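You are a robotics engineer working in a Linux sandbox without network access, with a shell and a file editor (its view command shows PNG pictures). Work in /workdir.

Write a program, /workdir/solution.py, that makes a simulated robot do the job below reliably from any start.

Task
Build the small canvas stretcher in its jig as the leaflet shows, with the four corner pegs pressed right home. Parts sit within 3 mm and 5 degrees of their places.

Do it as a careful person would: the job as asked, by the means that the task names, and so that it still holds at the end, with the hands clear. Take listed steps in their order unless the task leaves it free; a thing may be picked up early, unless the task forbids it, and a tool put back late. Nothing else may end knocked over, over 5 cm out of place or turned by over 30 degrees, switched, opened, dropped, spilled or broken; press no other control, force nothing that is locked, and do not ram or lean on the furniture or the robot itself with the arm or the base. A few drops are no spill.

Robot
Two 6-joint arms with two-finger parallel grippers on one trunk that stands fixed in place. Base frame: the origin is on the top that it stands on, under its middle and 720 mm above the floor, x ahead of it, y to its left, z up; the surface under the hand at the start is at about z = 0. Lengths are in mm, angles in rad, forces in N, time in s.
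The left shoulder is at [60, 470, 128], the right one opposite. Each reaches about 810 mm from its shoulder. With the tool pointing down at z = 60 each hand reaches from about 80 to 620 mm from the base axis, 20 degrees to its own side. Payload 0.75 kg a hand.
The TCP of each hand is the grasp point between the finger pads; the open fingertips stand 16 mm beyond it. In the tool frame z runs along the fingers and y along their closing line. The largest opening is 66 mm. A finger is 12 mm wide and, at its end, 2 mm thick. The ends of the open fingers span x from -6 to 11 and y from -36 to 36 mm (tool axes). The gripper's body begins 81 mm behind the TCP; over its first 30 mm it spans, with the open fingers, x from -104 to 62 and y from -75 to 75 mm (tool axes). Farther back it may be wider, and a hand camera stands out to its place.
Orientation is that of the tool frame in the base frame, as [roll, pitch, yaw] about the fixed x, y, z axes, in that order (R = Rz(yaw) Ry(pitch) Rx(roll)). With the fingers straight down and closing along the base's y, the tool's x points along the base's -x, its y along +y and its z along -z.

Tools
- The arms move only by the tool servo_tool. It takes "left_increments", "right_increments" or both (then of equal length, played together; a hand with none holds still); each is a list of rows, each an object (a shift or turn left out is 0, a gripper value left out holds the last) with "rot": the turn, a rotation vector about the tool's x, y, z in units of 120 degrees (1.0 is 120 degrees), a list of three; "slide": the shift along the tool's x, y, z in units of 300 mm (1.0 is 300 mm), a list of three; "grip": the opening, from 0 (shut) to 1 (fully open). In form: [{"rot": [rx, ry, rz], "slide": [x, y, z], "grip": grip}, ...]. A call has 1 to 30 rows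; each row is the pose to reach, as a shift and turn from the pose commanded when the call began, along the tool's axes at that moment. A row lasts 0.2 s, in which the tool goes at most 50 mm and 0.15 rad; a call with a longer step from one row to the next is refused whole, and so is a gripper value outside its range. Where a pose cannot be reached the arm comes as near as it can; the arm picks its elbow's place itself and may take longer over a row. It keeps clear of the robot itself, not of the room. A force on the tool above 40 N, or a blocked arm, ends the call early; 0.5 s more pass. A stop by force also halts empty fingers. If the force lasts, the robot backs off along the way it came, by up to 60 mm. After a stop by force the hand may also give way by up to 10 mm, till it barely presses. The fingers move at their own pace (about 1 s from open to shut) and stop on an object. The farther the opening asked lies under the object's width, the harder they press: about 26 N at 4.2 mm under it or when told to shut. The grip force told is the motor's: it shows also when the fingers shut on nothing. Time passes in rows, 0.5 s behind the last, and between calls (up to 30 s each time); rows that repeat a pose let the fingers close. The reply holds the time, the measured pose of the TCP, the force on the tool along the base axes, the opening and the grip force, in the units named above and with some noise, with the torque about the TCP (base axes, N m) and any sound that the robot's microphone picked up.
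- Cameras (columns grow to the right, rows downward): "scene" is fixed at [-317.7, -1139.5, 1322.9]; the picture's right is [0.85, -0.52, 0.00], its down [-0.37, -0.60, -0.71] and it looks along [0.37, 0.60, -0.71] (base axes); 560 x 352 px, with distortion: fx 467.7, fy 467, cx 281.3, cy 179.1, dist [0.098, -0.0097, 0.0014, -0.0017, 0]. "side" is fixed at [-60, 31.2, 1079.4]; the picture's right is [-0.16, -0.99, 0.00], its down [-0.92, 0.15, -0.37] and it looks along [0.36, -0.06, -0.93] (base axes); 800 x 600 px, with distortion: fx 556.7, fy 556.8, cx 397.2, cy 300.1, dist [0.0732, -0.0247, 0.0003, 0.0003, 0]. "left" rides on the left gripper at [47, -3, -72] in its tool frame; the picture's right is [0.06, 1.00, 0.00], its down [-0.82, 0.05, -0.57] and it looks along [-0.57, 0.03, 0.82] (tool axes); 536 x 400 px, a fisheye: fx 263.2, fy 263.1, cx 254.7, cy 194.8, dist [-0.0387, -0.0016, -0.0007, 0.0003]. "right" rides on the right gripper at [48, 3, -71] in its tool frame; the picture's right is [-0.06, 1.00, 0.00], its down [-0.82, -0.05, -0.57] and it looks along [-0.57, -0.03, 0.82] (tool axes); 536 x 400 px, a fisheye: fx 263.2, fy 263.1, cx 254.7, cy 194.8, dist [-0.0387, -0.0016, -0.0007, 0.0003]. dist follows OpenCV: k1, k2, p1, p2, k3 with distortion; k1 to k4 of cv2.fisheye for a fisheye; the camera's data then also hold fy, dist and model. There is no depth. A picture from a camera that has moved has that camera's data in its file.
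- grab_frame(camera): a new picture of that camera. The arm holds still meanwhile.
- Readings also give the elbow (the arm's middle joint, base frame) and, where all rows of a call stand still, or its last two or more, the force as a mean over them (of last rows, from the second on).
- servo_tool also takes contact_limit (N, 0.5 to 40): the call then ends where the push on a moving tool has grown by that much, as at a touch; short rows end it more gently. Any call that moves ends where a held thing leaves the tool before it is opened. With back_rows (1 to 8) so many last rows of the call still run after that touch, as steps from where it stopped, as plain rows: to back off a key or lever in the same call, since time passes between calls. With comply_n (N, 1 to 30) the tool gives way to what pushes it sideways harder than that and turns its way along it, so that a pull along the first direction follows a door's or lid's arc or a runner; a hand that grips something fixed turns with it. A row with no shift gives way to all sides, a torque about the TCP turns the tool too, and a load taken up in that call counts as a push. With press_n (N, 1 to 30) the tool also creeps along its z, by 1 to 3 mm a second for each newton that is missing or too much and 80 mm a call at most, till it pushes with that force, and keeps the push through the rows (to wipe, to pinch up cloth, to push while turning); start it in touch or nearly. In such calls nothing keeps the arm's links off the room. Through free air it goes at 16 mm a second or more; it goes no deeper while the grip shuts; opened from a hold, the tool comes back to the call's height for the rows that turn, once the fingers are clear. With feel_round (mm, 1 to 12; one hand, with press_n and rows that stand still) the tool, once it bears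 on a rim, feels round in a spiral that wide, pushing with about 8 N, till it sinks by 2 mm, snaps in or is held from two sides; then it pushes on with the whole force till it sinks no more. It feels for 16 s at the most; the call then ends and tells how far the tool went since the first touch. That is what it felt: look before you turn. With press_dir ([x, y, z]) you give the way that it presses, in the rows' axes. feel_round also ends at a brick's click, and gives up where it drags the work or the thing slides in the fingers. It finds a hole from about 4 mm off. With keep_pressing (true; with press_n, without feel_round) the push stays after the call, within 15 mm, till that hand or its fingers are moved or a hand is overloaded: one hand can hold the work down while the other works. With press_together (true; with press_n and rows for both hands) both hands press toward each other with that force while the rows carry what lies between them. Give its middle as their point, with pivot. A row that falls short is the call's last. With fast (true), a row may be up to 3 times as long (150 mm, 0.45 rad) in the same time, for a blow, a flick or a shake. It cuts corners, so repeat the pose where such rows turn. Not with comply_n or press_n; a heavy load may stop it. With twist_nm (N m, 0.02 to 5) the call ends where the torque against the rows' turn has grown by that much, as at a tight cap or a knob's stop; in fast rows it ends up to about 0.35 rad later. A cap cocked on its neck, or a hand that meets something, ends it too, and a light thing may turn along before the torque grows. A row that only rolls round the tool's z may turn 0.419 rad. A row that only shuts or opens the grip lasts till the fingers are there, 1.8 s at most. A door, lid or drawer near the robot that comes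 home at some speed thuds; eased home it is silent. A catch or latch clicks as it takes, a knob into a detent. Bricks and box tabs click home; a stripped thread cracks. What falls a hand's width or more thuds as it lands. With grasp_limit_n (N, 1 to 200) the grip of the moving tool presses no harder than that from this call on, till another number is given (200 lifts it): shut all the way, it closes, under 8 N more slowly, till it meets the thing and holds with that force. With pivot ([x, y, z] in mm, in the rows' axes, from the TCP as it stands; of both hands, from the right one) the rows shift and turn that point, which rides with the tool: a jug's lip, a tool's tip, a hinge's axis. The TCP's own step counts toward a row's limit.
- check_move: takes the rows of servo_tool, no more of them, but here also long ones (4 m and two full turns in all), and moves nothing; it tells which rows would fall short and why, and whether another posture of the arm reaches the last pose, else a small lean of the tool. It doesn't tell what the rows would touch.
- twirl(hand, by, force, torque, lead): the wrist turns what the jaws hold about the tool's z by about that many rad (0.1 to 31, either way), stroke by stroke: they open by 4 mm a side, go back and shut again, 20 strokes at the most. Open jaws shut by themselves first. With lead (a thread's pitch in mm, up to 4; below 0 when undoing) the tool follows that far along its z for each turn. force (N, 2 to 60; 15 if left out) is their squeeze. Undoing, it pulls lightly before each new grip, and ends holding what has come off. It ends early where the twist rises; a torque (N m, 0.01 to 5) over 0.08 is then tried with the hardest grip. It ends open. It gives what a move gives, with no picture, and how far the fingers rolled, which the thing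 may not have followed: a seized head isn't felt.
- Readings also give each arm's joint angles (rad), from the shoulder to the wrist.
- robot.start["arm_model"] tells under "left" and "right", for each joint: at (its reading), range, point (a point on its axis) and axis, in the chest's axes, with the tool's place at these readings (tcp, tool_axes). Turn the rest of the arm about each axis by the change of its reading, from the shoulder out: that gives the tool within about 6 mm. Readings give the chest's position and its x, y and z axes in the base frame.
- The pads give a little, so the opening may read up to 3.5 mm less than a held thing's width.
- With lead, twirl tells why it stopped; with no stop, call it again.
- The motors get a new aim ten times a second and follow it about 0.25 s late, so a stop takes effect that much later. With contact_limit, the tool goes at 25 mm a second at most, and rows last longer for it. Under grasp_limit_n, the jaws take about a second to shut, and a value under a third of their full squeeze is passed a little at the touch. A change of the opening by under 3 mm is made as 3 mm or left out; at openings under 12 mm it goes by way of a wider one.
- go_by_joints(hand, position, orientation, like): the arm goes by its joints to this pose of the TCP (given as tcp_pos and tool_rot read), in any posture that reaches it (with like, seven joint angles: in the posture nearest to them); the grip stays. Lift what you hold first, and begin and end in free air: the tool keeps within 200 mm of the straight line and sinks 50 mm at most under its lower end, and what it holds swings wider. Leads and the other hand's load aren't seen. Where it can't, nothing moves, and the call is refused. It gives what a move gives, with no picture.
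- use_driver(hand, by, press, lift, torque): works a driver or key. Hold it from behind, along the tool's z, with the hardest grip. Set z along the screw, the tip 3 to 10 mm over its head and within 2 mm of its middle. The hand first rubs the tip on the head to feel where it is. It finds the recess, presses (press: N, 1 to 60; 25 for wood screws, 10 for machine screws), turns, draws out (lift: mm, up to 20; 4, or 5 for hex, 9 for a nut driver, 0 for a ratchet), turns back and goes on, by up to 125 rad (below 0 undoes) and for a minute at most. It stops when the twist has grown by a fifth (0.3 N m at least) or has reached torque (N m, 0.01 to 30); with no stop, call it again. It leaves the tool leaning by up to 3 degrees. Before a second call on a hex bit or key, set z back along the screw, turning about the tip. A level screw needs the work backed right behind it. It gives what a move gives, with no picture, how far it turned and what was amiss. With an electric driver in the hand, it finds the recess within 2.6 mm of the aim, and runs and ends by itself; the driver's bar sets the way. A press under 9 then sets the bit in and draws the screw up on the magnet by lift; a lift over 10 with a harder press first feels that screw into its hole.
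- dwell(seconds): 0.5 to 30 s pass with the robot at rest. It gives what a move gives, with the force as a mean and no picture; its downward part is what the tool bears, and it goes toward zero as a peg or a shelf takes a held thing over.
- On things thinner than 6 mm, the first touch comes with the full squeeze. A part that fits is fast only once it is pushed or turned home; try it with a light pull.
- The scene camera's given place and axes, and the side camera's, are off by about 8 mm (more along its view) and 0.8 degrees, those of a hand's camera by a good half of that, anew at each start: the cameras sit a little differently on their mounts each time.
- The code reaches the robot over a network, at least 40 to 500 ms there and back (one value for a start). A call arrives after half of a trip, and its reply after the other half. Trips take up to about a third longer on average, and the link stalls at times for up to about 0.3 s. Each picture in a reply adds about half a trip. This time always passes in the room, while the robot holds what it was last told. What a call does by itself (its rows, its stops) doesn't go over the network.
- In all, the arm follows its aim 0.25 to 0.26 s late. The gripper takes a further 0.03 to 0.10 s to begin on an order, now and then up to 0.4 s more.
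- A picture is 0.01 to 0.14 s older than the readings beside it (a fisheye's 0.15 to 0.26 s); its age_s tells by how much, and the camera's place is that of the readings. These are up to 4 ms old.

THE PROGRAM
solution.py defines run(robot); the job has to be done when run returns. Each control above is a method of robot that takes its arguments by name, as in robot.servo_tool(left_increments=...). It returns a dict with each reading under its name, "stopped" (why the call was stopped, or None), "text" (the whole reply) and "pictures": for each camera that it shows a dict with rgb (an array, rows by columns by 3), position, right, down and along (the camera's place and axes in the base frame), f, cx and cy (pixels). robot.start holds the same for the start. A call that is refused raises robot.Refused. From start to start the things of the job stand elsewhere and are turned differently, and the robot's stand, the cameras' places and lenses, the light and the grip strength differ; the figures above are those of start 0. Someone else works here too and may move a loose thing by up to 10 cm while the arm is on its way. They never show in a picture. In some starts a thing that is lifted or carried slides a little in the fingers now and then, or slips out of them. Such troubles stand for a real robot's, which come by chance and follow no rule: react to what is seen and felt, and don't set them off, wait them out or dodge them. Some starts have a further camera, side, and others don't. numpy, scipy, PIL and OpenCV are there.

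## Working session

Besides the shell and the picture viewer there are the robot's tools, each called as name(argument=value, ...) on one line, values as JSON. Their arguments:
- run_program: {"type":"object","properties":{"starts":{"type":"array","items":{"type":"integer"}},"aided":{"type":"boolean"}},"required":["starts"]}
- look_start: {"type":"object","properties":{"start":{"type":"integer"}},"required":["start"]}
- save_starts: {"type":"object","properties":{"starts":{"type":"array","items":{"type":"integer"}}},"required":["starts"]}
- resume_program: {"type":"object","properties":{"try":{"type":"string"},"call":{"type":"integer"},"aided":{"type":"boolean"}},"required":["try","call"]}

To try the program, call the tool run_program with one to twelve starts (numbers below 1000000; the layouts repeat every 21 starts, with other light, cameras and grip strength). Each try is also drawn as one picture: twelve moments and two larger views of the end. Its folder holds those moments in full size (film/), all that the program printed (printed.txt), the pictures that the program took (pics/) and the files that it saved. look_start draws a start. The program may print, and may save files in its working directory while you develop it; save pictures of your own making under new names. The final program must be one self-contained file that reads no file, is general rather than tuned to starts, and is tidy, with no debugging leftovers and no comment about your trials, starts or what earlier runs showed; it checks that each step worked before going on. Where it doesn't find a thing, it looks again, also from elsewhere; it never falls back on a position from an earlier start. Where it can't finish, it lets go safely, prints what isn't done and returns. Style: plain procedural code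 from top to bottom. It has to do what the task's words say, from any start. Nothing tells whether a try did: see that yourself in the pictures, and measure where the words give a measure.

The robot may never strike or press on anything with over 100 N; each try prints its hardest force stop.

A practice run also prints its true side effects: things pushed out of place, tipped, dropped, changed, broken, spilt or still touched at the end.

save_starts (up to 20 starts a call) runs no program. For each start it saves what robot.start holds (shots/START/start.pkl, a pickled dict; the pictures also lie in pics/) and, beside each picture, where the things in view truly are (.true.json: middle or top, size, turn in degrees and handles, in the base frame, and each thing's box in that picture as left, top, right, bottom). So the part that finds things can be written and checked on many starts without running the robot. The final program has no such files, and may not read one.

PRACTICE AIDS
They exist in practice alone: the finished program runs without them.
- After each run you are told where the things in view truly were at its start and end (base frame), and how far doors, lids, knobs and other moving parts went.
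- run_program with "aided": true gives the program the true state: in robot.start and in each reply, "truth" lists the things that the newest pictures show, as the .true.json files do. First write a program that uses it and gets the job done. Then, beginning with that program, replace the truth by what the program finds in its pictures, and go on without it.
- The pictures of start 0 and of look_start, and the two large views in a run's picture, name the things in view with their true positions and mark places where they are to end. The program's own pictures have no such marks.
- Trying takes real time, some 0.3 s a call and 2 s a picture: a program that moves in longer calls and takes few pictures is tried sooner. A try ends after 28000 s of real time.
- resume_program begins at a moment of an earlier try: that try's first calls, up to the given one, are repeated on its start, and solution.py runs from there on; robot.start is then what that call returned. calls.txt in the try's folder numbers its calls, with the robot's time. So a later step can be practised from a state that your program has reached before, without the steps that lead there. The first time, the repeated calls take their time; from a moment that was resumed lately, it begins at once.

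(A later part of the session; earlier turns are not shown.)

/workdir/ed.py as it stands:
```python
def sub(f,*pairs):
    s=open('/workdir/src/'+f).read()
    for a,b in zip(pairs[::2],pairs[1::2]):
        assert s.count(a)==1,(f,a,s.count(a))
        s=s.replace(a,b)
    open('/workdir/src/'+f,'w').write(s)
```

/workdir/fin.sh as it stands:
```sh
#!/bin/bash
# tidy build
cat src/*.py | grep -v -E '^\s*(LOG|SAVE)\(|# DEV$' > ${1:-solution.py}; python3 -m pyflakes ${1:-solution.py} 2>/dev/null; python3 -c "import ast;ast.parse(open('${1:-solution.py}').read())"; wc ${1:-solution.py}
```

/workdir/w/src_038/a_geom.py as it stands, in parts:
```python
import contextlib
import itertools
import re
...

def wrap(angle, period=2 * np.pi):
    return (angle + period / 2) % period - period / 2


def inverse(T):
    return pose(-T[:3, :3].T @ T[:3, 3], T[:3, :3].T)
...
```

```bash
cd /workdir; cat src/d_arm.py src/e_fit.py
```

```text
# ---------------------------------------------------------------- arms

SHOULDER = {"left": np.array([60.0, 470, 128]), "right": np.array([60.0, -470, 128])}
UPPER_ARM, FOREARM, HAND = np.array([59.55, 0, 300]), 300.0, 199.8
JOINT_RANGE = np.array([(-2.2, -1.6, 0.45, -2.6, 0.2, -2.95), (2.2, 1.13, 2.95, 2.6, 2.05, 2.95)])
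# How far a joint's aim must lead before it moves, and while it moves.
DEAD_BAND = np.array([6.5, 16, 12, 4, 5, 8]) / 1000
DRAG = 0.72 * DEAD_BAND
STIFFNESS = 2e5  # of a joint, N mm a radian
DITHER = [(1.3 - 0.08 * k) * (-1) ** (k // 2) for k in range(10)] + [0, 0]
FULL_OPENING = 66.0
# Standard deviations of a joint reading's steady error, and of its play from picture to picture.
JOINT_ERROR = np.array([2, 2, 2, 4, 2.5, 2.5]) * DEG
JOINT_PLAY = np.array([3, 3, 3, 5, 4, 10]) / 1000


class Setback(Exception):
    """A step did not work out; the job takes stock and tries again."""


def about_y(angle):
    c, s = np.cos(angle), np.sin(angle)
    return np.array([[c, 0, s], [0, 1, 0], [-s, 0, c]])


def about_z(angle):
    c, s = np.cos(angle), np.sin(angle)
    return np.array([[c, -s, 0], [s, c, 0], [0, 0, 1]])


def downward(heading, lean=0.0):
    """Tool axes with the camera facing along heading and the fingers leaning that way."""
    return about_z(heading) @ about_y(np.pi - lean)


def tool_pose(hand, q):
    upper = about_z(q[0]) @ about_y(q[1])
    fore = upper @ about_y(q[2])
    axes = fore @ about_z(q[3]) @ about_y(q[4]) @ about_z(q[5])
    return pose(SHOULDER[hand] + upper @ UPPER_ARM + fore[:, 2] * FOREARM + axes[:, 2] * HAND, axes)


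def joints_for(hand, T):
    """The joints for a tool pose (or many), elbow up; a straight elbow where it is out of reach."""
    x, y, z = np.moveaxis(T[..., :3, 3] - T[..., :3, 2] * HAND - SHOULDER[hand], -1, 0)
    upper, crank = np.linalg.norm(UPPER_ARM), np.arctan2(UPPER_ARM[0], UPPER_ARM[2])
    bend = np.arccos(np.clip((x * x + y * y + z * z - upper ** 2 - FOREARM ** 2) / (2 * upper * FOREARM), -1, 1))
    swing = np.arctan2(y, x)
    lean = np.arctan2(np.hypot(x, y), z) - crank - np.arctan2(FOREARM * np.sin(bend), upper + FOREARM * np.cos(bend))
    cs, ss, cp, sp = np.cos(swing), np.sin(swing), np.cos(lean + bend + crank), np.sin(lean + bend + crank)
    rest = np.stack([cs * cp, ss * cp, -sp, -ss, cs, 0 * cs, cs * sp, ss * sp, cp], -1).reshape(*cs.shape, 3, 3) @ T[..., :3, :3]
    return np.stack([swing, lean, bend + crank, np.arctan2(rest[..., 1, 2], rest[..., 0, 2]),
                     np.arccos(np.clip(rest[..., 2, 2], -1, 1)), np.arctan2(rest[..., 2, 1], -rest[..., 2, 0])], -1)


def joint_slopes(hand, q, rider):
    """The step of something that rides on the tool, in its own axes, for each radian of each joint."""
    back = inverse(tool_pose(hand, q) @ rider)
    return np.array([step_of(back @ tool_pose(hand, q + 1e-5 * axis) @ rider) for axis in np.eye(6)]).T / 1e-5


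def make_arm(robot, hand):
    arm = dict(hand=hand, offset=np.zeros(6), local=np.zeros(6), sag=np.zeros(6), sights=[],
               doubt=np.diag(JOINT_ERROR ** 2), parked=False, load=None, failed=[], snapped=False)
    take_readings(arm, robot.start)
    picture = robot.grab_frame(camera=hand)["pictures"][hand]
    camera = pose(picture["position"], np.array([picture["right"], picture["down"], picture["along"]]).T)
    arm["mount"] = arm["drawn_mount"] = nudge(step_of(inverse(tool_pose(hand, arm["read"])) @ camera))
    arm["aim"] = resting_aim(arm)
    return arm


def take_readings(arm, reply):
    hand = arm["hand"]
    axes = Rotation.from_euler("xyz", reply[hand + "_tool_rot"]).as_matrix()
    arm.update(read=joints_for(hand, pose(reply[hand + "_tcp_pos"], axes)), opening=reply[hand + "_opening"],
               snapped=arm["snapped"] or "snap" in reply.get("text", ""))


def joints_now(arm):
    """The true joints: the readings with what the pictures have shown of their errors."""
    return arm["read"] + arm["offset"] + arm["local"]


def tool_now(arm):
    return tool_pose(arm["hand"], joints_now(arm))


def aim_for(arm, q):
    """The aims that bring the joints to these true angles, against the readings' errors and the arm's weight."""
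    reach = np.sin(q[..., 1]) * UPPER_ARM[2] + np.cos(q[..., 1]) * UPPER_ARM[0] + np.sin(q[..., 1] + q[..., 2]) * FOREARM
    sag = np.multiply.outer(reach, (0, 4.2e-5, 0.8e-5, 0, 0, 0)) + (0, 0, 0.007, 0, 0, 0) + arm["sag"]
    return q - arm["offset"] - arm["local"] - sag


def resting_aim(arm):
    return aim_for(arm, joints_now(arm))


def rows_for(arm, aims):
    back = inverse(tool_pose(arm["hand"], arm["aim"]))
    steps = [step_of(back @ tool_pose(arm["hand"], aim)) for aim in aims]
    for before, step in zip(steps, steps[1:]):
        step[3:] = min(step[3:], step[3:] - 2 * np.pi * unit(step[3:]), key=lambda spin: np.linalg.norm(spin - before[3:]))
    return [{"slide": (step[:3] / 300).tolist(), "rot": (step[3:] / (120 * DEG)).tolist()} for step in steps]


def stride(hand, a, b):
    """The step between two sets of joints, as a share of what one row may do."""
    step = step_of(inverse(tool_pose(hand, a)) @ tool_pose(hand, b))
    return max(np.linalg.norm(step[:3]) / 48, np.linalg.norm(step[3:]) / 0.143)


def play(robot, arm, aims, opening=None):
    """Give the joints these aims, one a row."""
    aims = np.concatenate([np.linspace(a, b, int(stride(arm["hand"], a, b)) + 2)[1:]
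                           for a, b in zip([arm["aim"], *aims], aims)])
    for first in range(0, len(aims), 30):
        rows = rows_for(arm, aims[first:first + 30])
        if opening is not None:
            rows[0]["grip"] = min(1.0, float(opening) / FULL_OPENING)
        reply = robot.servo_tool(**{arm["hand"] + "_increments": rows})
        take_readings(arm, reply)
        arm["aim"] = aims[first:first + 30][-1]
        if reply["stopped"] or "out of reach" in reply["text"]:
            arm["aim"] = resting_aim(arm)
            raise Setback(reply["stopped"] or f"the {arm['hand']} arm fell short of its aim")


def renew_aim(robot, arm):
    """Tell the arm, in free air, to be where it is, so that its aim is known again."""
    arm["sag"] = np.zeros(6)
    arm["aim"] = resting_aim(arm)
    T = tool_pose(arm["hand"], arm["aim"])
    angles = Rotation.from_matrix(T[:3, :3]).as_euler("xyz")
    take_readings(arm, robot.go_by_joints(hand=arm["hand"], position=T[:3, 3].tolist(), orientation=angles.tolist()))


def follow(robot, arm, path, pace=0.85, opening=None):
    """Go along a path of true joints, easing in and out, with each aim leading by its dead band."""
    path = np.array([joints_now(arm), *path])
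    length = np.cumsum([0] + [stride(arm["hand"], a, b) + 1e-6 for a, b in zip(path, path[1:])])
    count = int(length[-1] / pace) + 3
    speed = np.minimum(np.minimum(np.arange(count) + 1, count - np.arange(count)), 3)
    marks = np.r_[0, np.cumsum(speed)] / speed.sum() * length[-1]
    way = np.array([np.interp(marks, length, joint) for joint in path.T]).T
    lead = np.clip(np.diff(way, axis=0) * count / 0.004, -1, 1) * DRAG
    aims = aim_for(arm, way[1:]) + lead
    first, last = aim_for(arm, way[0]) + 0.8 * lead[0], aim_for(arm, way[-1])
    play(robot, arm, [first, *aims, aims[-1], last], opening)


def go_straight(robot, arm, T, pace=0.4, opening=None):
    start = tool_now(arm)
    shift, spin = T[:3, 3] - start[:3, 3], turn_of(T[:3, :3] @ start[:3, :3].T)
    shares = np.linspace(0, 1, int(np.linalg.norm(shift) / 15 + np.linalg.norm(spin) / 0.1) + 2)[1:]
    poses = np.array([pose(start[:3, 3] + share * shift, turn(share * spin) @ start[:3, :3]) for share in shares])
    follow(robot, arm, joints_for(arm["hand"], poses), pace, opening)


def shake(robot, arm, aim, band):
    """Swing the aim to and fro, less and less, so that friction leaves the joints in the middle of their dead bands."""
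    play(robot, arm, [aim + share * band for share in DITHER])


def settle(robot, arm, T, within=np.inf):
    """Bring the tool, in free air, to rest at this pose, and learn how far the joints sag there."""
    q = joints_for(arm["hand"], T)
    for _ in range(2):
        shake(robot, arm, aim_for(arm, q), DEAD_BAND)
        miss = np.linalg.norm(tool_now(arm)[:3, 3] - T[:3, 3])
        LOG("SAG", arm["hand"], q, (arm["read"] - arm["aim"]) * 1000, miss)
        if miss > 18:
            raise Setback(f"the {arm['hand']} arm is held up")
        arm["sag"] = np.clip(0.8 * arm["sag"] + 0.5 * (joints_now(arm) - q), -DEAD_BAND, DEAD_BAND)
        if miss < within:
            break


def lead_for(arm, q, force):
    """How far each joint's aim must lead, at these joints, for the fingertips to push straight down with this force."""
    levers = (tool_pose(arm["hand"], q)[:3, :3] @ joint_slopes(arm["hand"], q, pose((2.5, 0, 16)))[:3])[2]
    return -levers * force / STIFFNESS


def set_fingers(robot, arm, opening):
    play(robot, arm, [arm["aim"]] * 2, opening)


# ---------------------------------------------------------------- fitting shapes to a picture

# Standard deviations of what the joints leave unexplained in a camera's pose.
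CAMERA_PLAY = np.array([0.4, 0.4, 0.4, 0.002, 0.002, 0.002])


def finger_edges(lens, mount, opening):
    """Points on both fingers' outlines, their pixels, and the way out of the fingers there."""
    points, tangents = [], []
    for side in (-1, 1):
        line = finger_outline(opening, side)
        for first, count in ((0, 14), (2, 6), (3, 10), (4, 10)):
            along = line[first + 1] - line[first]
            points.append(line[first] + np.outer(np.linspace(0.15, 0.85, count), along))
            tangents.append(np.tile(unit(along) * side, (count, 1)))
    points, tangents = np.concatenate(points), np.concatenate(tangents)
    pixels = to_pixels(lens, carry(inverse(mount), points))
    return points, pixels, unit(to_pixels(lens, carry(inverse(mount), points + tangents)) - pixels) @ [[0, 1], [-1, 0]]


def fit_mount(mount, views):
    """Where the camera sits on its hand, from the outline of the fingers in these views."""
    shifts = np.stack(np.meshgrid(np.arange(-15, 16), np.arange(-12, 13), np.arange(-24, 25, 2)), -1).reshape(-1, 3)
    score = 0
    for view in views:
        points, _, across = finger_edges(view["lens"], mount, view["opening"])
        pixels = to_pixels(view["lens"], carry(inverse(mount), points[::3] - shifts[:, None]))
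        rise = sample(view["shade"], pixels + 2.5 * across[::3]) - sample(view["shade"], pixels - 2.5 * across[::3])
        score = score + np.clip(rise, -0.3, 0.8).mean(1)

    def moved(step):
        return pose(step[:3]) @ mount @ pose(axes=turn(step[3:]))

    def misses(step):
        gaps = [((to_pixels(lens, carry(inverse(moved(step)), points)) - pixels) * across).sum(1) / 0.3
                for lens, points, pixels, across in marks]
        return np.concatenate(gaps + [step / (5, 5, 8, 0.006, 0.006, 0.006)])

    step = np.r_[shifts[score.argmax()], 0.0, 0, 0]
    for reach in (4.0, 2.0):
        marks = []
        for view in views:
            points, pixels, across = finger_edges(view["lens"], moved(step), view["opening"])
            where, strength = edge_peaks(view, pixels, across, np.tile((1.0, 0), (len(points), 1)), reach)
            good = strength[:, 0] > 0.25
            marks.append((view["lens"], points[good], (pixels + across * where[:, :1])[good], across[good]))
        step = least_squares(misses, step, loss="soft_l1", x_scale="jac").x
    return moved(step)


def camera_spread(arm, read, doubt):
    """The covariance of the camera's pose, in its own axes, for joints with this doubt."""
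    slopes = joint_slopes(arm["hand"], read + arm["offset"], arm["mount"])
    return slopes @ (doubt + np.diag(JOINT_PLAY ** 2)) @ slopes.T + np.diag(CAMERA_PLAY ** 2)


def fit_view(view, camera, spread, things, spreads, reaches, held=None):
    """Bring the camera and some of the things onto the picture's edges.

    spreads maps a thing's number to the covariance of its pose, or to None for a landmark; other things only hide
    what is behind them. Thing number held rides with the camera. Gives the camera, the things' poses, for each thing
    its count of edge points, the share of them that fit and that share among its crosswise edges, and last the
    weight of the landmarks on the camera's pose.
    """
    free = [number for number, own in spreads.items() if own is not None]
    priors = [camera] + [inverse(camera) @ things[n]["pose"] if n == held else things[n]["pose"] for n in free]
    stiffness = block_diag(*[np.linalg.inv(own) for own in [spread] + [spreads[n] for n in free]])
    state = list(priors)

    def in_camera(number):
        T = state[1 + free.index(number)] if number in free else things[number]["pose"]
        return T if number == held else inverse(state[0]) @ T

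    for reach in reaches:
        edges = clear_edges(view, [(KIT[thing["kind"]], in_camera(n)) for n, thing in enumerate(things)], spreads)
        edges = {key: values[~edges["crease"] | (reach <= 4)] for key, values in edges.items()}
        body, across = edges["body"], edges["across"]
        if not len(body):
            return camera, [thing["pose"] for thing in things], {n: (0, 0.0, 0.0) for n in spreads}, np.zeros((6, 6))
        where, strength = edge_peaks(view, edges["pixel"], across, edges["contrast"], reach)
        sure = (strength > 0.13) * (np.minimum(strength, 0.6) / (np.minimum(strength[:, :1], 0.6) + 1e-6)) ** 1.5
        for sweep in range(5):
            slopes, shift, depth = np.zeros((len(body), len(stiffness))), np.zeros(len(body)), np.ones(len(body))
            for number in set(body):
                own, T = body == number, in_camera(number)
                seen = carry(T, edges["point"][own])
                pixels, push = edge_slopes(view["lens"], np.eye(4), seen, across[own])
                shift[own], depth[own] = ((pixels - edges["pixel"][own]) * across[own]).sum(1), np.linalg.norm(seen, axis=1)
                if number != held:
                    slopes[own, :6] = -push
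                if number in free:
                    first, push = 6 + 6 * free.index(number), push[:, :3] @ T[:3, :3]
                    slopes[own, first:first + 6] = np.c_[push, np.cross(edges["point"][own], push)]
            noise = np.hypot(0.35, 50 / depth)
            gaps = where - shift[:, None]
            trust = sure / (1 + (gaps / np.maximum(noise, reach / 2 / (1 + sweep))[:, None]) ** 2)
            best = trust.argmax(1)[:, None]
            gap = np.take_along_axis(gaps, best, 1)[:, 0]
            weight = np.take_along_axis(trust, best, 1)[:, 0] / noise ** 2 / 6
            drift = np.concatenate([step_of(inverse(prior) @ T) for prior, T in zip(priors, state)])
            steps = np.linalg.solve(slopes.T @ (slopes * weight[:, None]) + stiffness,
                                    slopes.T @ (weight * gap) - stiffness @ drift)
            state = [T @ nudge(step) for T, step in zip(state, steps.reshape(-1, 6))]
    fitting = ((np.abs(gaps) < 2.2 * noise[:, None]) & (sure > 0.3)).any(1)
    marks = ~np.isin(body, free)
    view["fit"] = dict(edges, fitting=fitting, pixel=edges["pixel"] + across * shift[:, None])  # DEV
    shares = {n: ((body == n).sum(), fitting[body == n].sum() / max(1, (body == n).sum()),
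                  np.r_[fitting[(body == n) & edges["crosswise"]], 1, 1].mean()) for n in spreads}
    return (state[0], [state[0] @ in_camera(n) for n in range(len(things))], shares,
            slopes[marks, :6].T @ (slopes[marks, :6] * weight[marks, None]))


def note_sight(arm, view, camera, jig, weight):
    """Keep what a picture of the jig says about the arm's joints."""
    spread = np.linalg.inv(weight + np.diag([1e-3] * 3 + [10] * 3)) + camera_spread(arm, view["read"], np.zeros((6, 6)))
    arm["sights"].append((view["read"], inverse(jig) @ camera, np.linalg.cholesky(np.linalg.inv(spread)).T))


def calibrate(arms, jig):
    """The joints' errors and the jig's pose that best explain all sights of it."""
    def misses(x):
        found = [x[3:] / np.tile(JOINT_ERROR, len(arms))]
        for arm, offset in zip(arms, x[3:].reshape(-1, 6)):
            found += [scale @ step_of(inverse(flat(x[0], x[1], 0, x[2]) @ camera)
                                      @ tool_pose(arm["hand"], read + offset) @ arm["mount"])
                      for read, camera, scale in arm["sights"]]
        return np.concatenate(found)

    start = np.concatenate([[jig[0, 3], jig[1, 3], yaw_of(jig)]] + [arm["offset"] for arm in arms])
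    fit = least_squares(misses, start, loss="soft_l1", f_scale=2, x_scale=np.r_[1, 1, np.full(len(start) - 2, 0.003)], ftol=1e-4)
    slopes = fit.jac[:, 3:]
    doubt = np.linalg.inv(slopes.T @ slopes)
    for number, arm in enumerate(arms):
        own = slice(6 * number, 6 * number + 6)
        arm.update(offset=fit.x[3:][own], doubt=doubt[own, own], local=np.zeros(6))
    return flat(fit.x[0], fit.x[1], 0, fit.x[2])


def seen_from_above(view, camera, channel, grid):
    """A channel of the picture at a grid of places, and where these are in plain sight."""
    pixels = to_pixels(view["lens"], carry(inverse(camera), grid))
    return sample(view[channel], pixels), sample(view["room"], pixels) > 2


def place_grid(middle, half, cell, z):
    steps = np.arange(-half, half + cell / 2, cell)
    x, y = np.meshgrid(middle[0] + steps, middle[1] + steps, indexing="ij")
    return np.stack([x, y, np.full(x.shape, float(z))], -1)


def search_jig(view, camera):
    """The jig's pose and the camera's, from the cold plate and its warm blocks; the camera may be off by degrees."""
    spots, patterns = place_grid((0, 0), 216, 4, 0), []
    for yaw in np.arange(-15, 16, 3) * DEG:
        x, y = np.abs(spots @ about_z(yaw))[..., :2].transpose(2, 0, 1)
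        blocks = ((x > 86) & (y > 116) & ((x > 120) | (y > 150))) | ((x > 77) & (x < 90) & (y > 85) & (y < 112))
        plate, near = (x < 137.5) & (y < 167.5), (x < 160) & (y < 190)
        pattern = np.where(plate, np.where(blocks & (x < 134) & (y < 164), 3, -0.3 - 0.7 * ((x > 115) | (y > 145))), near)
        patterns.append((yaw, np.float32(pattern - pattern[near].mean() * near)))
    grid, guesses = place_grid((320, 0), 420, 4, 14), []
    for tilt in [(a * DEG, b * DEG, 0) for a in range(-9, 10, 3) for b in range(-9, 10, 3) if a * a + b * b < 100]:
        tilted = pose(camera[:3, 3], turn(tilt) @ camera[:3, :3])
        hue, clear = seen_from_above(view, tilted, "hue", grid)
        hue = np.float32(np.clip(hue - np.percentile(hue[clear], 8) - 0.3, -0.2, 0.2) * clear)
        for yaw, pattern in patterns:
            score = cv2.matchTemplate(hue, pattern, cv2.TM_CCORR)
            i, j = np.unravel_index(score.argmax(), score.shape)
            guesses.append((score[i, j], flat(*grid[i + 54, j + 54, :2], 0, yaw), tilted))
    spread = np.diag([15, 15, 15, 0.05, 0.05, 0.05]) ** 2
    for _, jig, tilted in sorted(guesses, key=lambda guess: -guess[0])[:6]:
        fitted, _, shares, weight = fit_view(view, tilted, spread, [dict(kind="jig", pose=jig)], {0: None}, (12, 12, 8, 5, 3, 2))
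        if shares[0][0] > 150 and shares[0][1] > 0.72:
            return jig, fitted, weight
    return None
```

```bash
cd /workdir; cat src/g_plan.py
```

```text
# ---------------------------------------------------------------- keeping clear

# The hand as convex solids in tool axes: the fingers with the gap between them; boxes for rail, wrist and both cameras.
FINGER_PLANES = unit(np.array([(1, 0, 0.364), (-1, 0, 0.364), (0, 1, 0.436), (0, -1, 0.436),
                               (1, 0, 0), (-1, 0, 0), (0, 1, 0), (0, -1, 0), (0, 0, 1), (0, 0, -1)]))
BODY_BOXES = np.array([[(-28, -75, -105), (26, 75, -81)], [(-44, -44, -235), (44, 44, -105)],
                       [(-110, -36, -146), (-40, 36, -100)], [(36, -14, -88), (60, 14, -66)]])
BODY_CORNERS = np.array([(x, y, z) for low, high in BODY_BOXES for x in (low[0], high[0]) for y in (low[1], high[1])
                         for z in (low[2], high[2])])
HAND_CORNERS = np.r_[BODY_CORNERS[:8], BODY_CORNERS[16:], [(0, 0, 16), (0, -60, -30), (0, 60, -30)]]
BODY_MARGIN = 6.0
HOVER = 55.0
PAD = np.array([2.5, 0, 12])


def grid_points(xs, ys, zs):
    return np.stack(np.meshgrid(xs, ys, zs), -1).reshape(-1, 3).astype(float)


def column(middle, radius, z0, z1):
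    """Points on the side and the top of an upright cylinder."""
    rings = [(radius, z) for z in np.arange(z1, z0, -12)] + [(r, z1) for r in np.arange(radius, 0, -14)]
    return np.array([(middle[0] + r * np.cos(a), middle[1] + r * np.sin(a), z) for r, z in rings
                     for a in np.linspace(0, 2 * np.pi, int(r / 2) + 2)])


def room_points(jig, leaflet):
    """Points on what stands round the work: the leaflet, the wall and its sill, the paint pots, the robot itself."""
    stand = np.r_[grid_points([0], np.linspace(-215, 215, 36), np.arange(0, 275, 9)),
                  grid_points(np.arange(0, 200, 12), (-215, 215), np.arange(0, 275, 12))]
    stand += np.outer(stand[:, 2], (LEAFLET_SLOPE, 0, 0))
    along = np.arange(-700, 700, 20)
    fixtures = [grid_points([WALL], along, np.arange(0, 500, 20)), grid_points(np.arange(295, WALL, 20), along, [250, 275, 300, 325]),
                grid_points(np.arange(-110, 300, 14), np.arange(588, 760, 14), [40, 60, 80]),
                column((-87, 541), 24, 0, 58), column((-7, 541), 24, 0, 58)]
    found = [carry(leaflet, stand), carry(jig, np.concatenate(fixtures)),
             column((0, 0), 52, 0, 55), column((0, 0), 29, 55, 200), column((-30, 0), 45, 200, 500)]
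    for shoulder in SHOULDER.values():
        found += [column(shoulder, 108, 0, 72), column(shoulder, 68, 72, 170)]
    return np.concatenate(found)


def skin_points(kind):
    """Points on a part's edges and all over its upward faces."""
    found = [KIT[kind]["points"][::2]]
    for corners, _, z1, _ in KIT[kind]["prisms"]:
        low, high = np.min(corners, 0), np.max(corners, 0)
        found.append(grid_points(np.arange(low[0] + 3, high[0], 7), np.arange(low[1] + 3, high[1], 7), [z1]))
    if kind == "peg":
        found += [KIT[kind]["points"][::4] * (1, 1, share) for share in (0.2, 0.6)]
    found = np.concatenate(found)
    return found[distance_to(dict(kind=kind, pose=np.eye(4)), found) < 0.5]


SKIN = {kind: skin_points(kind) for kind in KIT}


def obstacles(scene, without=None):
    return np.concatenate([scene["room"]] + [carry(thing["pose"], SKIN[thing["kind"]])
                                            for thing in scene["things"] if thing is not without])


def box_gap(points, low, high):
    return np.maximum(low - points, points - high).max(1).min(initial=99)


def clearance(T, opening, cloud, load=None):
    """The least room round the hand at this pose, and round its load (kind, pose in the tool), among a cloud of points."""
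    near = carry(inverse(T), cloud[(np.abs(cloud - carry(T, (0, 0, -70))) < 230).all(1)])
    half = opening / 2 + 1.9
    offsets = (FINGER_PLANES * [(7.5, 0, 16), (-2.5, 0, 16), (0, half, 16), (0, -half, 16), (32, 0, 0), (-34, 0, 0),
                                (0, half + 28, 0), (0, -half - 28, 0), (0, 0, 14), (0, 0, -81)]).sum(1)
    room = (near @ FINGER_PLANES.T - offsets).max(1).min(initial=99)
    body = min(carry(T, BODY_CORNERS)[:, 2].min(), *[box_gap(near, low, high) for low, high in BODY_BOXES])
    room = min(room, body - BODY_MARGIN)
    if load is not None:
        points = KIT[load[0]]["points"]
        room = min(room, box_gap(carry(inverse(load[1]), near), points.min(0), points.max(0)), carry(T @ load[1], points[::8])[:, 2].min())
    return room


def raised(T, height):
    return pose((0, 0, height)) @ T


def in_range(arm, q):
    return ((q - arm["offset"] > JOINT_RANGE[0]) & (q - arm["offset"] < JOINT_RANGE[1])).all(-1)


def strain(arm, T):
    """How awkward a tool pose (or each of many) is for an arm; endless where it is out of reach."""
    q = joints_for(arm["hand"], T)
    _, _, elbow, roll, pitch, spin = np.abs(np.moveaxis(q - arm["offset"], -1, 0))
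    cost = 4 * np.maximum(0, 0.8 - elbow) + 3 * np.maximum(0, 0.6 - pitch) + 0.3 * roll + 0.05 * spin + np.maximum(0, spin - 2.6)
    return np.where(in_range(arm, q), cost, np.inf)


def above(scene, arm, T, height, least=HOVER):
    """The tool pose this high over T, or as high as the arm reaches and has room."""
    cloud = obstacles(scene, arm["load"])
    while height > least and (strain(arm, raised(T, height)) == np.inf or clearance(raised(T, height), arm["opening"], cloud) < 12):
        height -= 5
    return raised(T, max(height, least))


def widest(scene, T, least):
    """How far the fingers have room to open at this pose."""
    cloud = obstacles(scene)
    return next((opening for opening in np.arange(FULL_OPENING, least, -8) if clearance(T, opening, cloud) > 10), least)


def robot_allows(robot, arm, path):
    """Whether the robot's own check lets the tool go along these true joints."""
    path = np.array(path)[np.unique(np.linspace(0, len(path) - 1, 30).astype(int))]
    reply = robot.check_move(**{arm["hand"] + "_increments": rows_for(arm, aim_for(arm, path))})
    return "fall short" not in reply["text"]


def robot_reaches(robot, arm, T):
    """Whether the robot's own check lets the tool come down to this pose, with some millimetres to spare."""
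    inward, centreward = (np.r_[7 * unit(spot - T[:2, 3]), -2] for spot in (SHOULDER[arm["hand"]][:2], (0, 0)))
    poses = np.array([raised(T, HOVER)] + [pose(shift) @ T for shift in (-inward, centreward, inward)])
    ends = joints_for(arm["hand"], poses)
    path = np.r_[np.linspace(joints_now(arm), ends[0], 12)[1:], ends[1:]]
    text = robot.check_move(**{arm["hand"] + "_increments": rows_for(arm, aim_for(arm, path))})["text"]
    short = re.search(r"fall short: rows? ([\d, ]+)", text)
    LOG("CHECK", text[:130]) if short else None
    return not short or ("no clear posture" not in text and int(short[1].split(",")[0]) < 10)


def apart(a, b):
    """About how many millimetres the hand sweeps between two sets of joints."""
    return np.linalg.norm((a - b) * (600, 600, 450, 180, 260, 150), axis=-1)


def plan_way(arm, start, end, opening, cloud, load=None):
    """Ways of the joints from start to end that keep the hand and its load clear.

    The straight one comes first; others are found by growing random trees of routes from both ends till they meet.
    """
    def room_at(q):
        T = tool_pose(arm["hand"], q)
        return min(clearance(T, opening, cloud, load), carry(T, (0, 0, 16))[2])

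    def is_clear(a, b):
        gone = 0
        while gone < apart(a, b):
            q = a + (b - a) * gone / apart(a, b)
            room, need = room_at(q), min(32 if load else 20, *(least + 0.05 * apart(q, [start, end])))
            if room < need:
                return False
            gone += max(room - need / 2, 4)
        return True

    least, chance = [min(0.7 * room, room - 1) for room in (room_at(start), room_at(end))], np.random.default_rng(0)
    if is_clear(start, end):
        yield np.linspace(start, end, 40)
    trees = [[start]], [[end]]
    for side in (0, 1) * 1500:
        aim = start + chance.uniform() * (end - start) + chance.normal(0, chance.uniform(0.3, 1.5), 6) * (0.25, 0.3, 0.3, 0.1, 0.25, 0.6)
        route, other = (tree[apart(aim, [route[-1] for route in tree]).argmin()] for tree in (trees[side], trees[1 - side]))
        step = route[-1] + (aim - route[-1]) * min(1, chance.uniform(20, 200) / apart(aim, route[-1]))
        if in_range(arm, step) and is_clear(route[-1], step):
            trees[side].append(route + [step])
            if is_clear(step, other[-1]):
                route, path = (route + [step] + other[::-1])[::1 - 2 * side], [start]
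                while len(route) > 1:
                    route = route[next((k for k in range(len(route) - 1, 1, -1) if is_clear(route[0], route[k])), 1):]
                    path += list(np.linspace(path[-1], route[0], int(apart(path[-1], route[0]) / 20) + 2)[1:])
                yield path
                trees = [[start]], [[end]]


# ---------------------------------------------------------------- choosing how to move a part

NAME = dict(long="long bar", short="short bar", cross="cross bar", peg="corner peg", brace="brace")
EASY = 3.5
RIGHTING = 40  # a toppled part is let go at this many degrees from flat, and falls the rest


def places_in_jig(kind):
    """Where the leaflet wants the parts of a kind, in the jig's axes."""
    corners = [(a, b) for a in (1, -1) for b in (1, -1)]
    return dict(long=[flat(105 * a, 0, 12, np.pi / 2) for a in (1, -1)], short=[flat(0, 135 * b, 12) for b in (1, -1)],
                cross=[flat(0, 0, 12)], peg=[flat(105 * a, 135 * b, 30) for a, b in corners],
                brace=[flat(75 * a, 105 * b, 30, np.arctan2(b, a) - np.pi / 2) for a, b in corners])[kind]


def alike(kind, T):
    """All poses that put a part of this kind in the same place as T does."""
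    spins = np.arange(0, 360, dict(peg=20 if abs(T[2, 2]) > 0.7 else 360, brace=360).get(kind, 180)) * DEG
    ends = (0, np.pi) if kind == "peg" else (0,)
    return [T @ pose(axes=about_z(spin) @ about_y(end)) for spin in spins for end in ends]


def grasp_at(point, width, tip, heading, lean, roll=0):
    """(cost, tool pose, width) for fingers that straddle a point, their lowest corner at height tip; angles in degrees."""
    T = pose(axes=downward(heading * DEG, lean * DEG) @ turn((roll * DEG, 0, 0)))
    corners = carry(T, [(x, side * (width / 2 + 6), 16) for x in (7.5, -2.5) for side in (-1, 1)])
    T[:3, 3] = np.r_[point[:2] - carry(T, PAD)[:2], tip - corners[:, 2].min()]
    return abs(lean) / 30 + abs(roll) / 5, T, width


def grasps_for(thing, hemmed):
    """Ways to take a thing where it is: (cost, tool pose, its width between the fingers).

    The fingers may come askew at a peg that lies hemmed in: they turn it as they shut.
    """
    kind, T = thing["kind"], thing["pose"]
    if is_lying(thing):
        along, tip = np.arctan2(T[1, 2], T[0, 2]) / DEG, T[2, 3] - 4.5
        leans, skews = (0, 15, -15, 30, -30, -40, 45) + hemmed * (22, -22, 37, -35, 52), range(-60 * hemmed, 61 * hemmed + 1, 15)
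        found = [(abs(shift) / 20 - abs(lean) / 40 + abs(skew) / 12, grasp_at(carry(T, (0, 0, shift)), 10, tip, along + flip + skew, lean, roll))
                 for shift, flip, skew, lean, roll in itertools.product((0, -6, 6, -12, 12), (0, 180), skews, leans, (0, -14, 14))]
        found += [(0.5 + abs(shift) / 2, grasp_at(T[:3, 3] + shift * np.cross(UP, T[:3, 2]), 36, tip, along + flip, lean))
                  for shift, flip, lean in itertools.product((0, -4, 4), (90, 270), leans)]
    elif kind == "peg":
        found = [(0, grasp_at(T[:3, 3], 10, T[2, 3] + 5, heading, lean)) for heading in range(0, 360, 20) for lean in (0, 12, -12, 25, -25)]
    else:
        shifts = dict(long=(-26, 26, -42, 42), short=(0, -20, 20), cross=(0, -20, 20, -40, 40), brace=(0, -14, 14, -26, 26))[kind]
        width, tip = 2 * HALF[kind][1], 3
        if thing.get("toppled"):
            T, width, tip = T @ inverse(tipped(kind, thing["toppled"], 90)), THICKNESS[kind], width - 12
        found = [(abs(shift) / 30, grasp_at(np.array([shift, 0]), width, tip - 2 * bool(roll), flip, lean, roll))
                 for shift in shifts for flip in (0, 180) for lean in (0, 10, -10, 20, -20, 30, -30, 42, -42) for roll in (0, -10, 10)]
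        found = [(extra, (cost, T @ tool, width)) for extra, (cost, tool, width) in found]
    return [(extra + cost, tool, width) for extra, (cost, tool, width) in found]


def grip_after(thing, tool, width):
    """A thing's pose in the tool once the fingers have shut on it, squared it and centred it."""
    grip = inverse(tool) @ thing["pose"]
    across, middle = grip[:3, 1], np.zeros(3)
    if thing.get("toppled"):
        across, middle = grip[:3, 2], UP * width / 2
    elif thing["kind"] == "peg":
        across = grip[:3, 2] if width > 20 else unit((0, 1, 0) - grip[1, 2] * grip[:3, 2])
    grip = pose(PAD, turn(np.cross(across, (0, np.sign(across[1]), 0)))) @ pose(-PAD) @ grip
    return pose((0, -carry(grip, middle)[1], 0)) @ grip


def span_of(thing, tool, width):
    """What the open fingers have to straddle: more than its width where they come askew at a lying peg."""
    return width + 30 * abs(tool[:3, 1] @ thing["pose"][:3, 2]) * (is_lying(thing) and width < 20)


def opening_for(T, width, cloud):
    """The widest useful opening for coming down to this pose or leaving it, and the room that is left; or None."""
    for gap in (9, 6, 4, 2.5) if clearance(T, width + 5, cloud) > 1.9 else ():
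        room = min(gap, *[clearance(raised(T, height), width + 2 * gap, cloud) for height in (0, 12, 30, 60)])
        if room > min(gap, 4) - 0.6:
            return width + 2 * gap, room
    return None


def reach_cost(arm, T):
    """The cost of coming down to tool poses: their strain, and more near the robot or where the like has failed before."""
    corners = HAND_CORNERS @ np.swapaxes(T[..., :3, :3], -1, -2) + T[..., None, :3, 3]
    base = np.hypot(np.linalg.norm(corners[..., :2] - SHOULDER[arm["hand"]][:2], axis=-1), np.maximum(corners[..., 2] - 40, 0))
    tight = np.maximum(150 - base, 75 - np.linalg.norm(corners[..., :2], axis=-1)).max(-1)
    cost = strain(arm, T) + 0.3 * strain(arm, raised(T, HOVER)) + np.where(tight < 42, np.maximum(tight, 0) / 10, np.inf)
    for failed, penalty in arm["failed"]:
        cost = cost + np.where(np.abs((T - failed) * (70, 70, 70, 1)).max((-1, -2)) < 10, penalty, 0)
    return cost


def planner_for(thing, arms, cloud, hemmed=False):
    """A function that gives the best move of a thing to one of some goals, with the tool no steeper than told; or None."""
    holder = [arm for arm in arms if arm["load"] is thing]
    if holder:
        arms, grasps = holder, [(0, thing["pose"] @ inverse(holder[0]["grip"]), holder[0]["width"])]
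        pick_costs, room = np.zeros((1, 1)), {0: (holder[0]["width"], 9)}
    else:
        grasps, room = grasps_for(thing, hemmed), {}
        pick_costs = np.array([reach_cost(arm, np.array([tool for _, tool, _ in grasps])) for arm in arms]) + [cost for cost, _, _ in grasps]
    hands = np.array([inverse(grip_after(thing, tool, width)) for _, tool, width in grasps])
    usable = np.isfinite(pick_costs)

    def best(goals, steepest):
        ends, moves = np.array([T for goal in goals for T in alike(thing["kind"], goal)]), []
        side, number, end = np.nonzero(usable[..., None] & (hands[:, :3, 2] @ ends[:, 2, :3].T < -np.cos(steepest)))
        puts, costs = ends[end] @ hands[number], pick_costs[side, number]
        for k, arm in enumerate(arms):
            costs[side == k] += reach_cost(arm, puts[side == k])
        costs += 0.6 * np.maximum(-puts[:, 0, 0], 0) * (thing["kind"] != "peg")  # pale wood is hard to see against the leaflet
        tried = 0
        for k in np.argsort(costs)[:np.isfinite(costs).sum()]:
            _, pick, width = grasps[number[k]]
            if number[k] not in room:
                room[number[k]] = opening_for(pick, span_of(thing, pick, width), cloud)
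                usable[:, number[k]] &= bool(room[number[k]])
            if room[number[k]]:
                (opening, gap), leaving, tried = room[number[k]], opening_for(puts[k], width, cloud), tried + 1
                if leaving:
                    moves.append(dict(thing=thing, arm=arms[side[k]], pick=pick, put=puts[k], goal=ends[end[k]], width=width, opening=opening,
                                      leaving=leaving[0], cost=costs[k] + 0.3 * (12 - min(gap, 6) - min(leaving[1], 6))))
                if len(moves) == 3 or tried == 60:
                    break
        return cheapest(moves)

    return best


def cheapest(moves):
    return min((move for move in moves if move), key=lambda move: move["cost"], default=None)


def open_places(scene, kind):
    places = [scene["things"][0]["pose"] @ place for place in places_in_jig(kind)]
    taken = [thing["pose"][:3, 3] for thing in scene["things"] if thing["kind"] == kind and thing.get("seated")]
    return [place for place in places if all(np.linalg.norm(place[:3, 3] - spot) > 10 for spot in taken)]


def lies_in(thing, place):
    """Whether a part is down in this place of the jig; a peg may still stand proud."""
    off = min((step_of(inverse(T) @ thing["pose"]) for T in alike(thing["kind"], place)), key=lambda step: np.linalg.norm(step[3:]))
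    if thing["kind"] == "peg":
        return np.linalg.norm(off[:2]) < 3.5 and abs(off[2]) < 14 and np.linalg.norm(off[3:5]) < 12 * DEG
    return np.linalg.norm(off[:2]) < 6 and -4 < off[2] < 2.7 and np.abs(off[3:] / (4, 1.6 * 150 / HALF[thing["kind"]][0], 4)).max() < DEG


def stopovers(scene, thing, cloud, lying):
    """Free places (cost, pose) where a part can wait for a new grasp, on the table or the cross bar; the best first."""
    kind, jig = thing["kind"], scene["things"][0]["pose"]
    spots = grid_points(np.arange(60, 600, 40), jig[1, 3] + np.arange(-480, 481, 40), [0])
    if thing.get("toppled"):
        poses = [flat(*spot, yaw) @ tipped(kind, thing["toppled"], RIGHTING) for spot in spots for yaw in np.arange(0, 360, 45) * DEG]
    elif kind != "peg":
        poses = [flat(*spot, yaw) for spot in spots for yaw in np.arange(0, 360 if kind == "brace" else 180, 45) * DEG]
    elif lying:
        poses = [lying_peg(x, y, np.arctan2(y - 470 * np.sign(y), x - 60)) for x, y, _ in spots]
    else:
        poses = [flat(x, y, 18) for x, y, _ in spots]
    near = cKDTree(np.r_[cloud[cloud[:, 2] < 70, :2], carry(thing["pose"], SKIN[kind])[:, :2]])
    outlines = np.array([carry(T, KIT[kind]["points"][::12]) for T in poses])
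    gaps = near.query(outlines[..., :2], distance_upper_bound=70)[0].min(1)
    gaps[~on_table(jig, outlines - (0, 30, 0)).all(1)] = 0
    found = [(max(0, 70 - gap) / 40, T) for gap, T in zip(gaps, poses) if gap > 22]
    if not (open_places(scene, "cross") or lying or thing.get("toppled")):
        tops = dict(peg=[flat(x, 0, 48) for x in (-100, -60, -20, 20)], brace=[flat(-20, 0, 30, yaw) for yaw in (0, np.pi)])
        found += [(0.3, jig @ T) for T in tops.get(kind, []) if distance_to(dict(kind=kind, pose=raised(jig @ T, 4)), cloud).min() > 3]
    aims = np.array([thing["pose"][:2, 3]] if lying else [place[:2, 3] for place in open_places(scene, kind)])
    return sorted(((cost + np.linalg.norm(aims - T[:2, 3], axis=1).min() / 400, T) for cost, T in found), key=lambda item: item[0])


def once_let_go(thing, T):
    """Where a part comes to rest that is let go at this pose: a toppled one falls flat."""
    side = thing.get("toppled")
    return T @ inverse(tipped(thing["kind"], side, RIGHTING)) @ pose((0, 9 * side, 0)) if side else T


def best_move(scene, thing, cloud, stops):
    """The first move of the best way to seat a thing with so many stopovers at most, and the cost of all of it; or None."""
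    plan, places = planner_for(thing, scene["arms"], cloud, stops > 1), open_places(scene, thing["kind"])
    direct = plan([place for place in places if lies_in(thing, place)] or places, (26 if thing["kind"] == "peg" else 43) * DEG)
    moves = [dict(direct, seating=True)] if direct else []
    if stops and not (direct and direct["cost"] < EASY):
        staged = ((cost, plan([T], 63 * DEG)) for cost, T in stopovers(scene, thing, cloud, stops > 1 and thing["kind"] == "peg"))
        for cost, move in itertools.islice((pair for pair in staged if pair[1]), 25):
            onward = best_move(scene, dict(kind=thing["kind"], pose=once_let_go(thing, move["goal"])), cloud, stops - 1)
            if onward:
                moves.append(dict(move, seating=False, cost=move["cost"] + cost + 1 + onward["cost"]))
            if len(moves) >= (1 if stops > 1 else 8):
                break
    return cheapest(moves)


def forget(scene, thing):
    """Strike a thing off the list of what is known; it will be looked for."""
    scene["things"] = [other for other in scene["things"] if other is not thing]
    scene["lost"].append(thing)


def move_aside(scene, hemmed):
    """A move that takes a loose neighbour of one of these parts to a stopover; or None."""
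    for other in scene["things"]:
        if (not other.get("seated") and other["kind"] != "block"
                and any(other is not thing and distance_to(other, hull_points(thing)).min() < 30 for thing in hemmed)):
            cloud = obstacles(scene, other)
            plan = planner_for(other, scene["arms"], cloud)
            move = next(filter(None, (plan([T], 63 * DEG) for _, T in stopovers(scene, other, cloud, True))), None)
            if move:
                return dict(move, seating=False)
    return None


def next_move(scene, kind):
    """The next move for this kind of part: into the jig if that can be done well, else to where it can be taken anew.

    A part in the hand comes first, then one that lies on the jig.
    """
    held = [arm["load"] for arm in scene["arms"] if arm["load"]]
    if held and held[0]["kind"] != kind:
        raise Setback(f"the {NAME[held[0]['kind']]} is not needed yet")
    loose = [thing for thing in scene["things"] if thing["kind"] == kind and not thing.get("seated")]
    on_jig = [thing for thing in loose if distance_to(scene["things"][0], hull_points(thing) * (1, 1, 0)).min() < 0.5]
    for things, stops in itertools.product([held] if held else [on_jig, loose], (0, 1, 2)):
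        move = cheapest(best_move(scene, thing, obstacles(scene, thing), stops) for thing in things)
        if move and (stops or move["cost"] < EASY):
            return move
    move = None if held else move_aside(scene, loose)
    if move:
        return move
    for thing in [] if held else loose:
        forget(scene, thing)
    raise Setback(f"no way was found to take a {NAME[kind]}" if loose else f"a {NAME[kind]} was not found")
```

```bash
cd /workdir; PYTHONPATH=. python3 - <<'E'
from ed import sub
sub('a_geom.py','import contextlib\n','''"""Builds the canvas stretcher in its jig: long bars, short bars, cross bar, corner pegs and braces, in that order.

Shapes of the kit are fitted to the pictures of the hand cameras. That finds the jig and the parts, puts right what the
joints read, and shows after each step whether it has worked. Lengths are in mm, angles in rad unless told otherwise.
"""
import contextlib
''')
E
./fin.sh; python3 - <<'E'
import ast,collections,builtins
src=open('/workdir/solution.py').read(); tree=ast.parse(src)
loads=collections.Counter(n.id for n in ast.walk(tree) if isinstance(n,ast.Name) and isinstance(n.ctx,ast.Load))
top=set()
for n in tree.body:
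    if isinstance(n,(ast.FunctionDef,ast.ClassDef)): top.add(n.name)
    elif isinstance(n,ast.Assign):
        for t in n.targets:
            top|={m.id for m in ast.walk(t) if isinstance(m,ast.Name)}
    elif isinstance(n,(ast.Import,ast.ImportFrom)): top|={a.asname or a.name for a in n.names}
print('unused top',[t for t in top if not loads[t]])
for f in tree.body:
    if isinstance(f,ast.FunctionDef):
        st={n.id for n in ast.walk(f) if isinstance(n,ast.Name) and isinstance(n.ctx,ast.Store)}|{a.arg for n in ast.walk(f) if isinstance(n,ast.arguments) for a in n.args}
        st|={n.name for n in ast.walk(f) if isinstance(n,(ast.FunctionDef,ast.ExceptHandler)) and n is not f and n.name}
        ld={n.id for n in ast.walk(f) if isinstance(n,ast.Name) and isinstance(n.ctx,ast.Load)}
        u=st-ld-{'_'}; und=ld-st-top-set(dir(builtins))
        if u or und: print(f.name,'unused',u,'undefined',und)
print(max(len(l) for l in src.splitlines()), sum(len(l)>140 for l in src.splitlines()))
E
grep -n -i -E "trial|start [0-9]|debug|run [0-9]|earlier run|LOG|SAVE|DEV" solution.py | head; grep -n '"leaving"\|leaving=\|"rods"\|"fit"' solution.py
```

```text
  2020  14182 106911 solution.py
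unused top ['run', 'wrap']
146 6
75:# Rough shade and hue (log of brightness, log of red over blue) of each paint on an upward and on a sideways face.
185:    shade, hue = np.log(bright + 0.01), np.log((red + 0.01) / (blue + 0.01))
186:    ruddy = np.log(light + 0.005) @ np.float32([1, -1.5, 0.5])
323:# Standard deviations of a joint reading's steady error, and of its play from picture to picture.
502:# Standard deviations of what the joints leave unexplained in a camera's pose.
250:    for x, y, r, z0, z1, _ in shape["rods"]:
1292:                                      leaving=leaving[0], cost=costs[k] + 0.3 * (12 - min(gap, 6) - min(leaving[1], 6))))
```

```bash
cd /workdir; PYTHONPATH=. python3 - <<'E'
from ed import sub
sub('a_geom.py','''def wrap(angle, period=2 * np.pi):
    return (angle + period / 2) % period - period / 2


''','')
sub('g_plan.py','''                    moves.append(dict(thing=thing, arm=arms[side[k]], pick=pick, put=puts[k], goal=ends[end[k]], width=width, opening=opening,
                                      leaving=leaving[0], cost=costs[k] + 0.3 * (12 - min(gap, 6) - min(leaving[1], 6))))''',
'''                    moves.append(dict(thing=thing, arm=arms[side[k]], pick=pick, put=puts[k], goal=ends[end[k]], width=width,
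                                      opening=opening, cost=costs[k] + 0.3 * (12 - min(gap, 6) - min(leaving[1], 6))))''')
E
grep -n "wrap" devhead.py src/*.py; ./fin.sh; awk 'length>135{print FILENAME":"FNR": "length}' src/*.py; cp -r src w/src_039; cp solution.py w/final_039.py
```

```text
  2016  14164 106800 solution.py
src/f_find.py:72: 146
src/f_find.py:160: 138
src/f_find.py:176: 139
src/f_find.py:211: 138
src/f_find.py:266: 141
src/f_find.py:283: 138
src/g_plan.py:80: 139
src/g_plan.py:162: 137
src/g_plan.py:215: 145
src/g_plan.py:220: 140
src/g_plan.py:277: 141
src/g_plan.py:321: 137
src/h_look.py:182: 163
src/h_look.py:216: 140
src/h_look.py:217: 266
src/h_look.py:247: 139
src/j_seat.py:114: 142
src/k_job.py:27: 156
```

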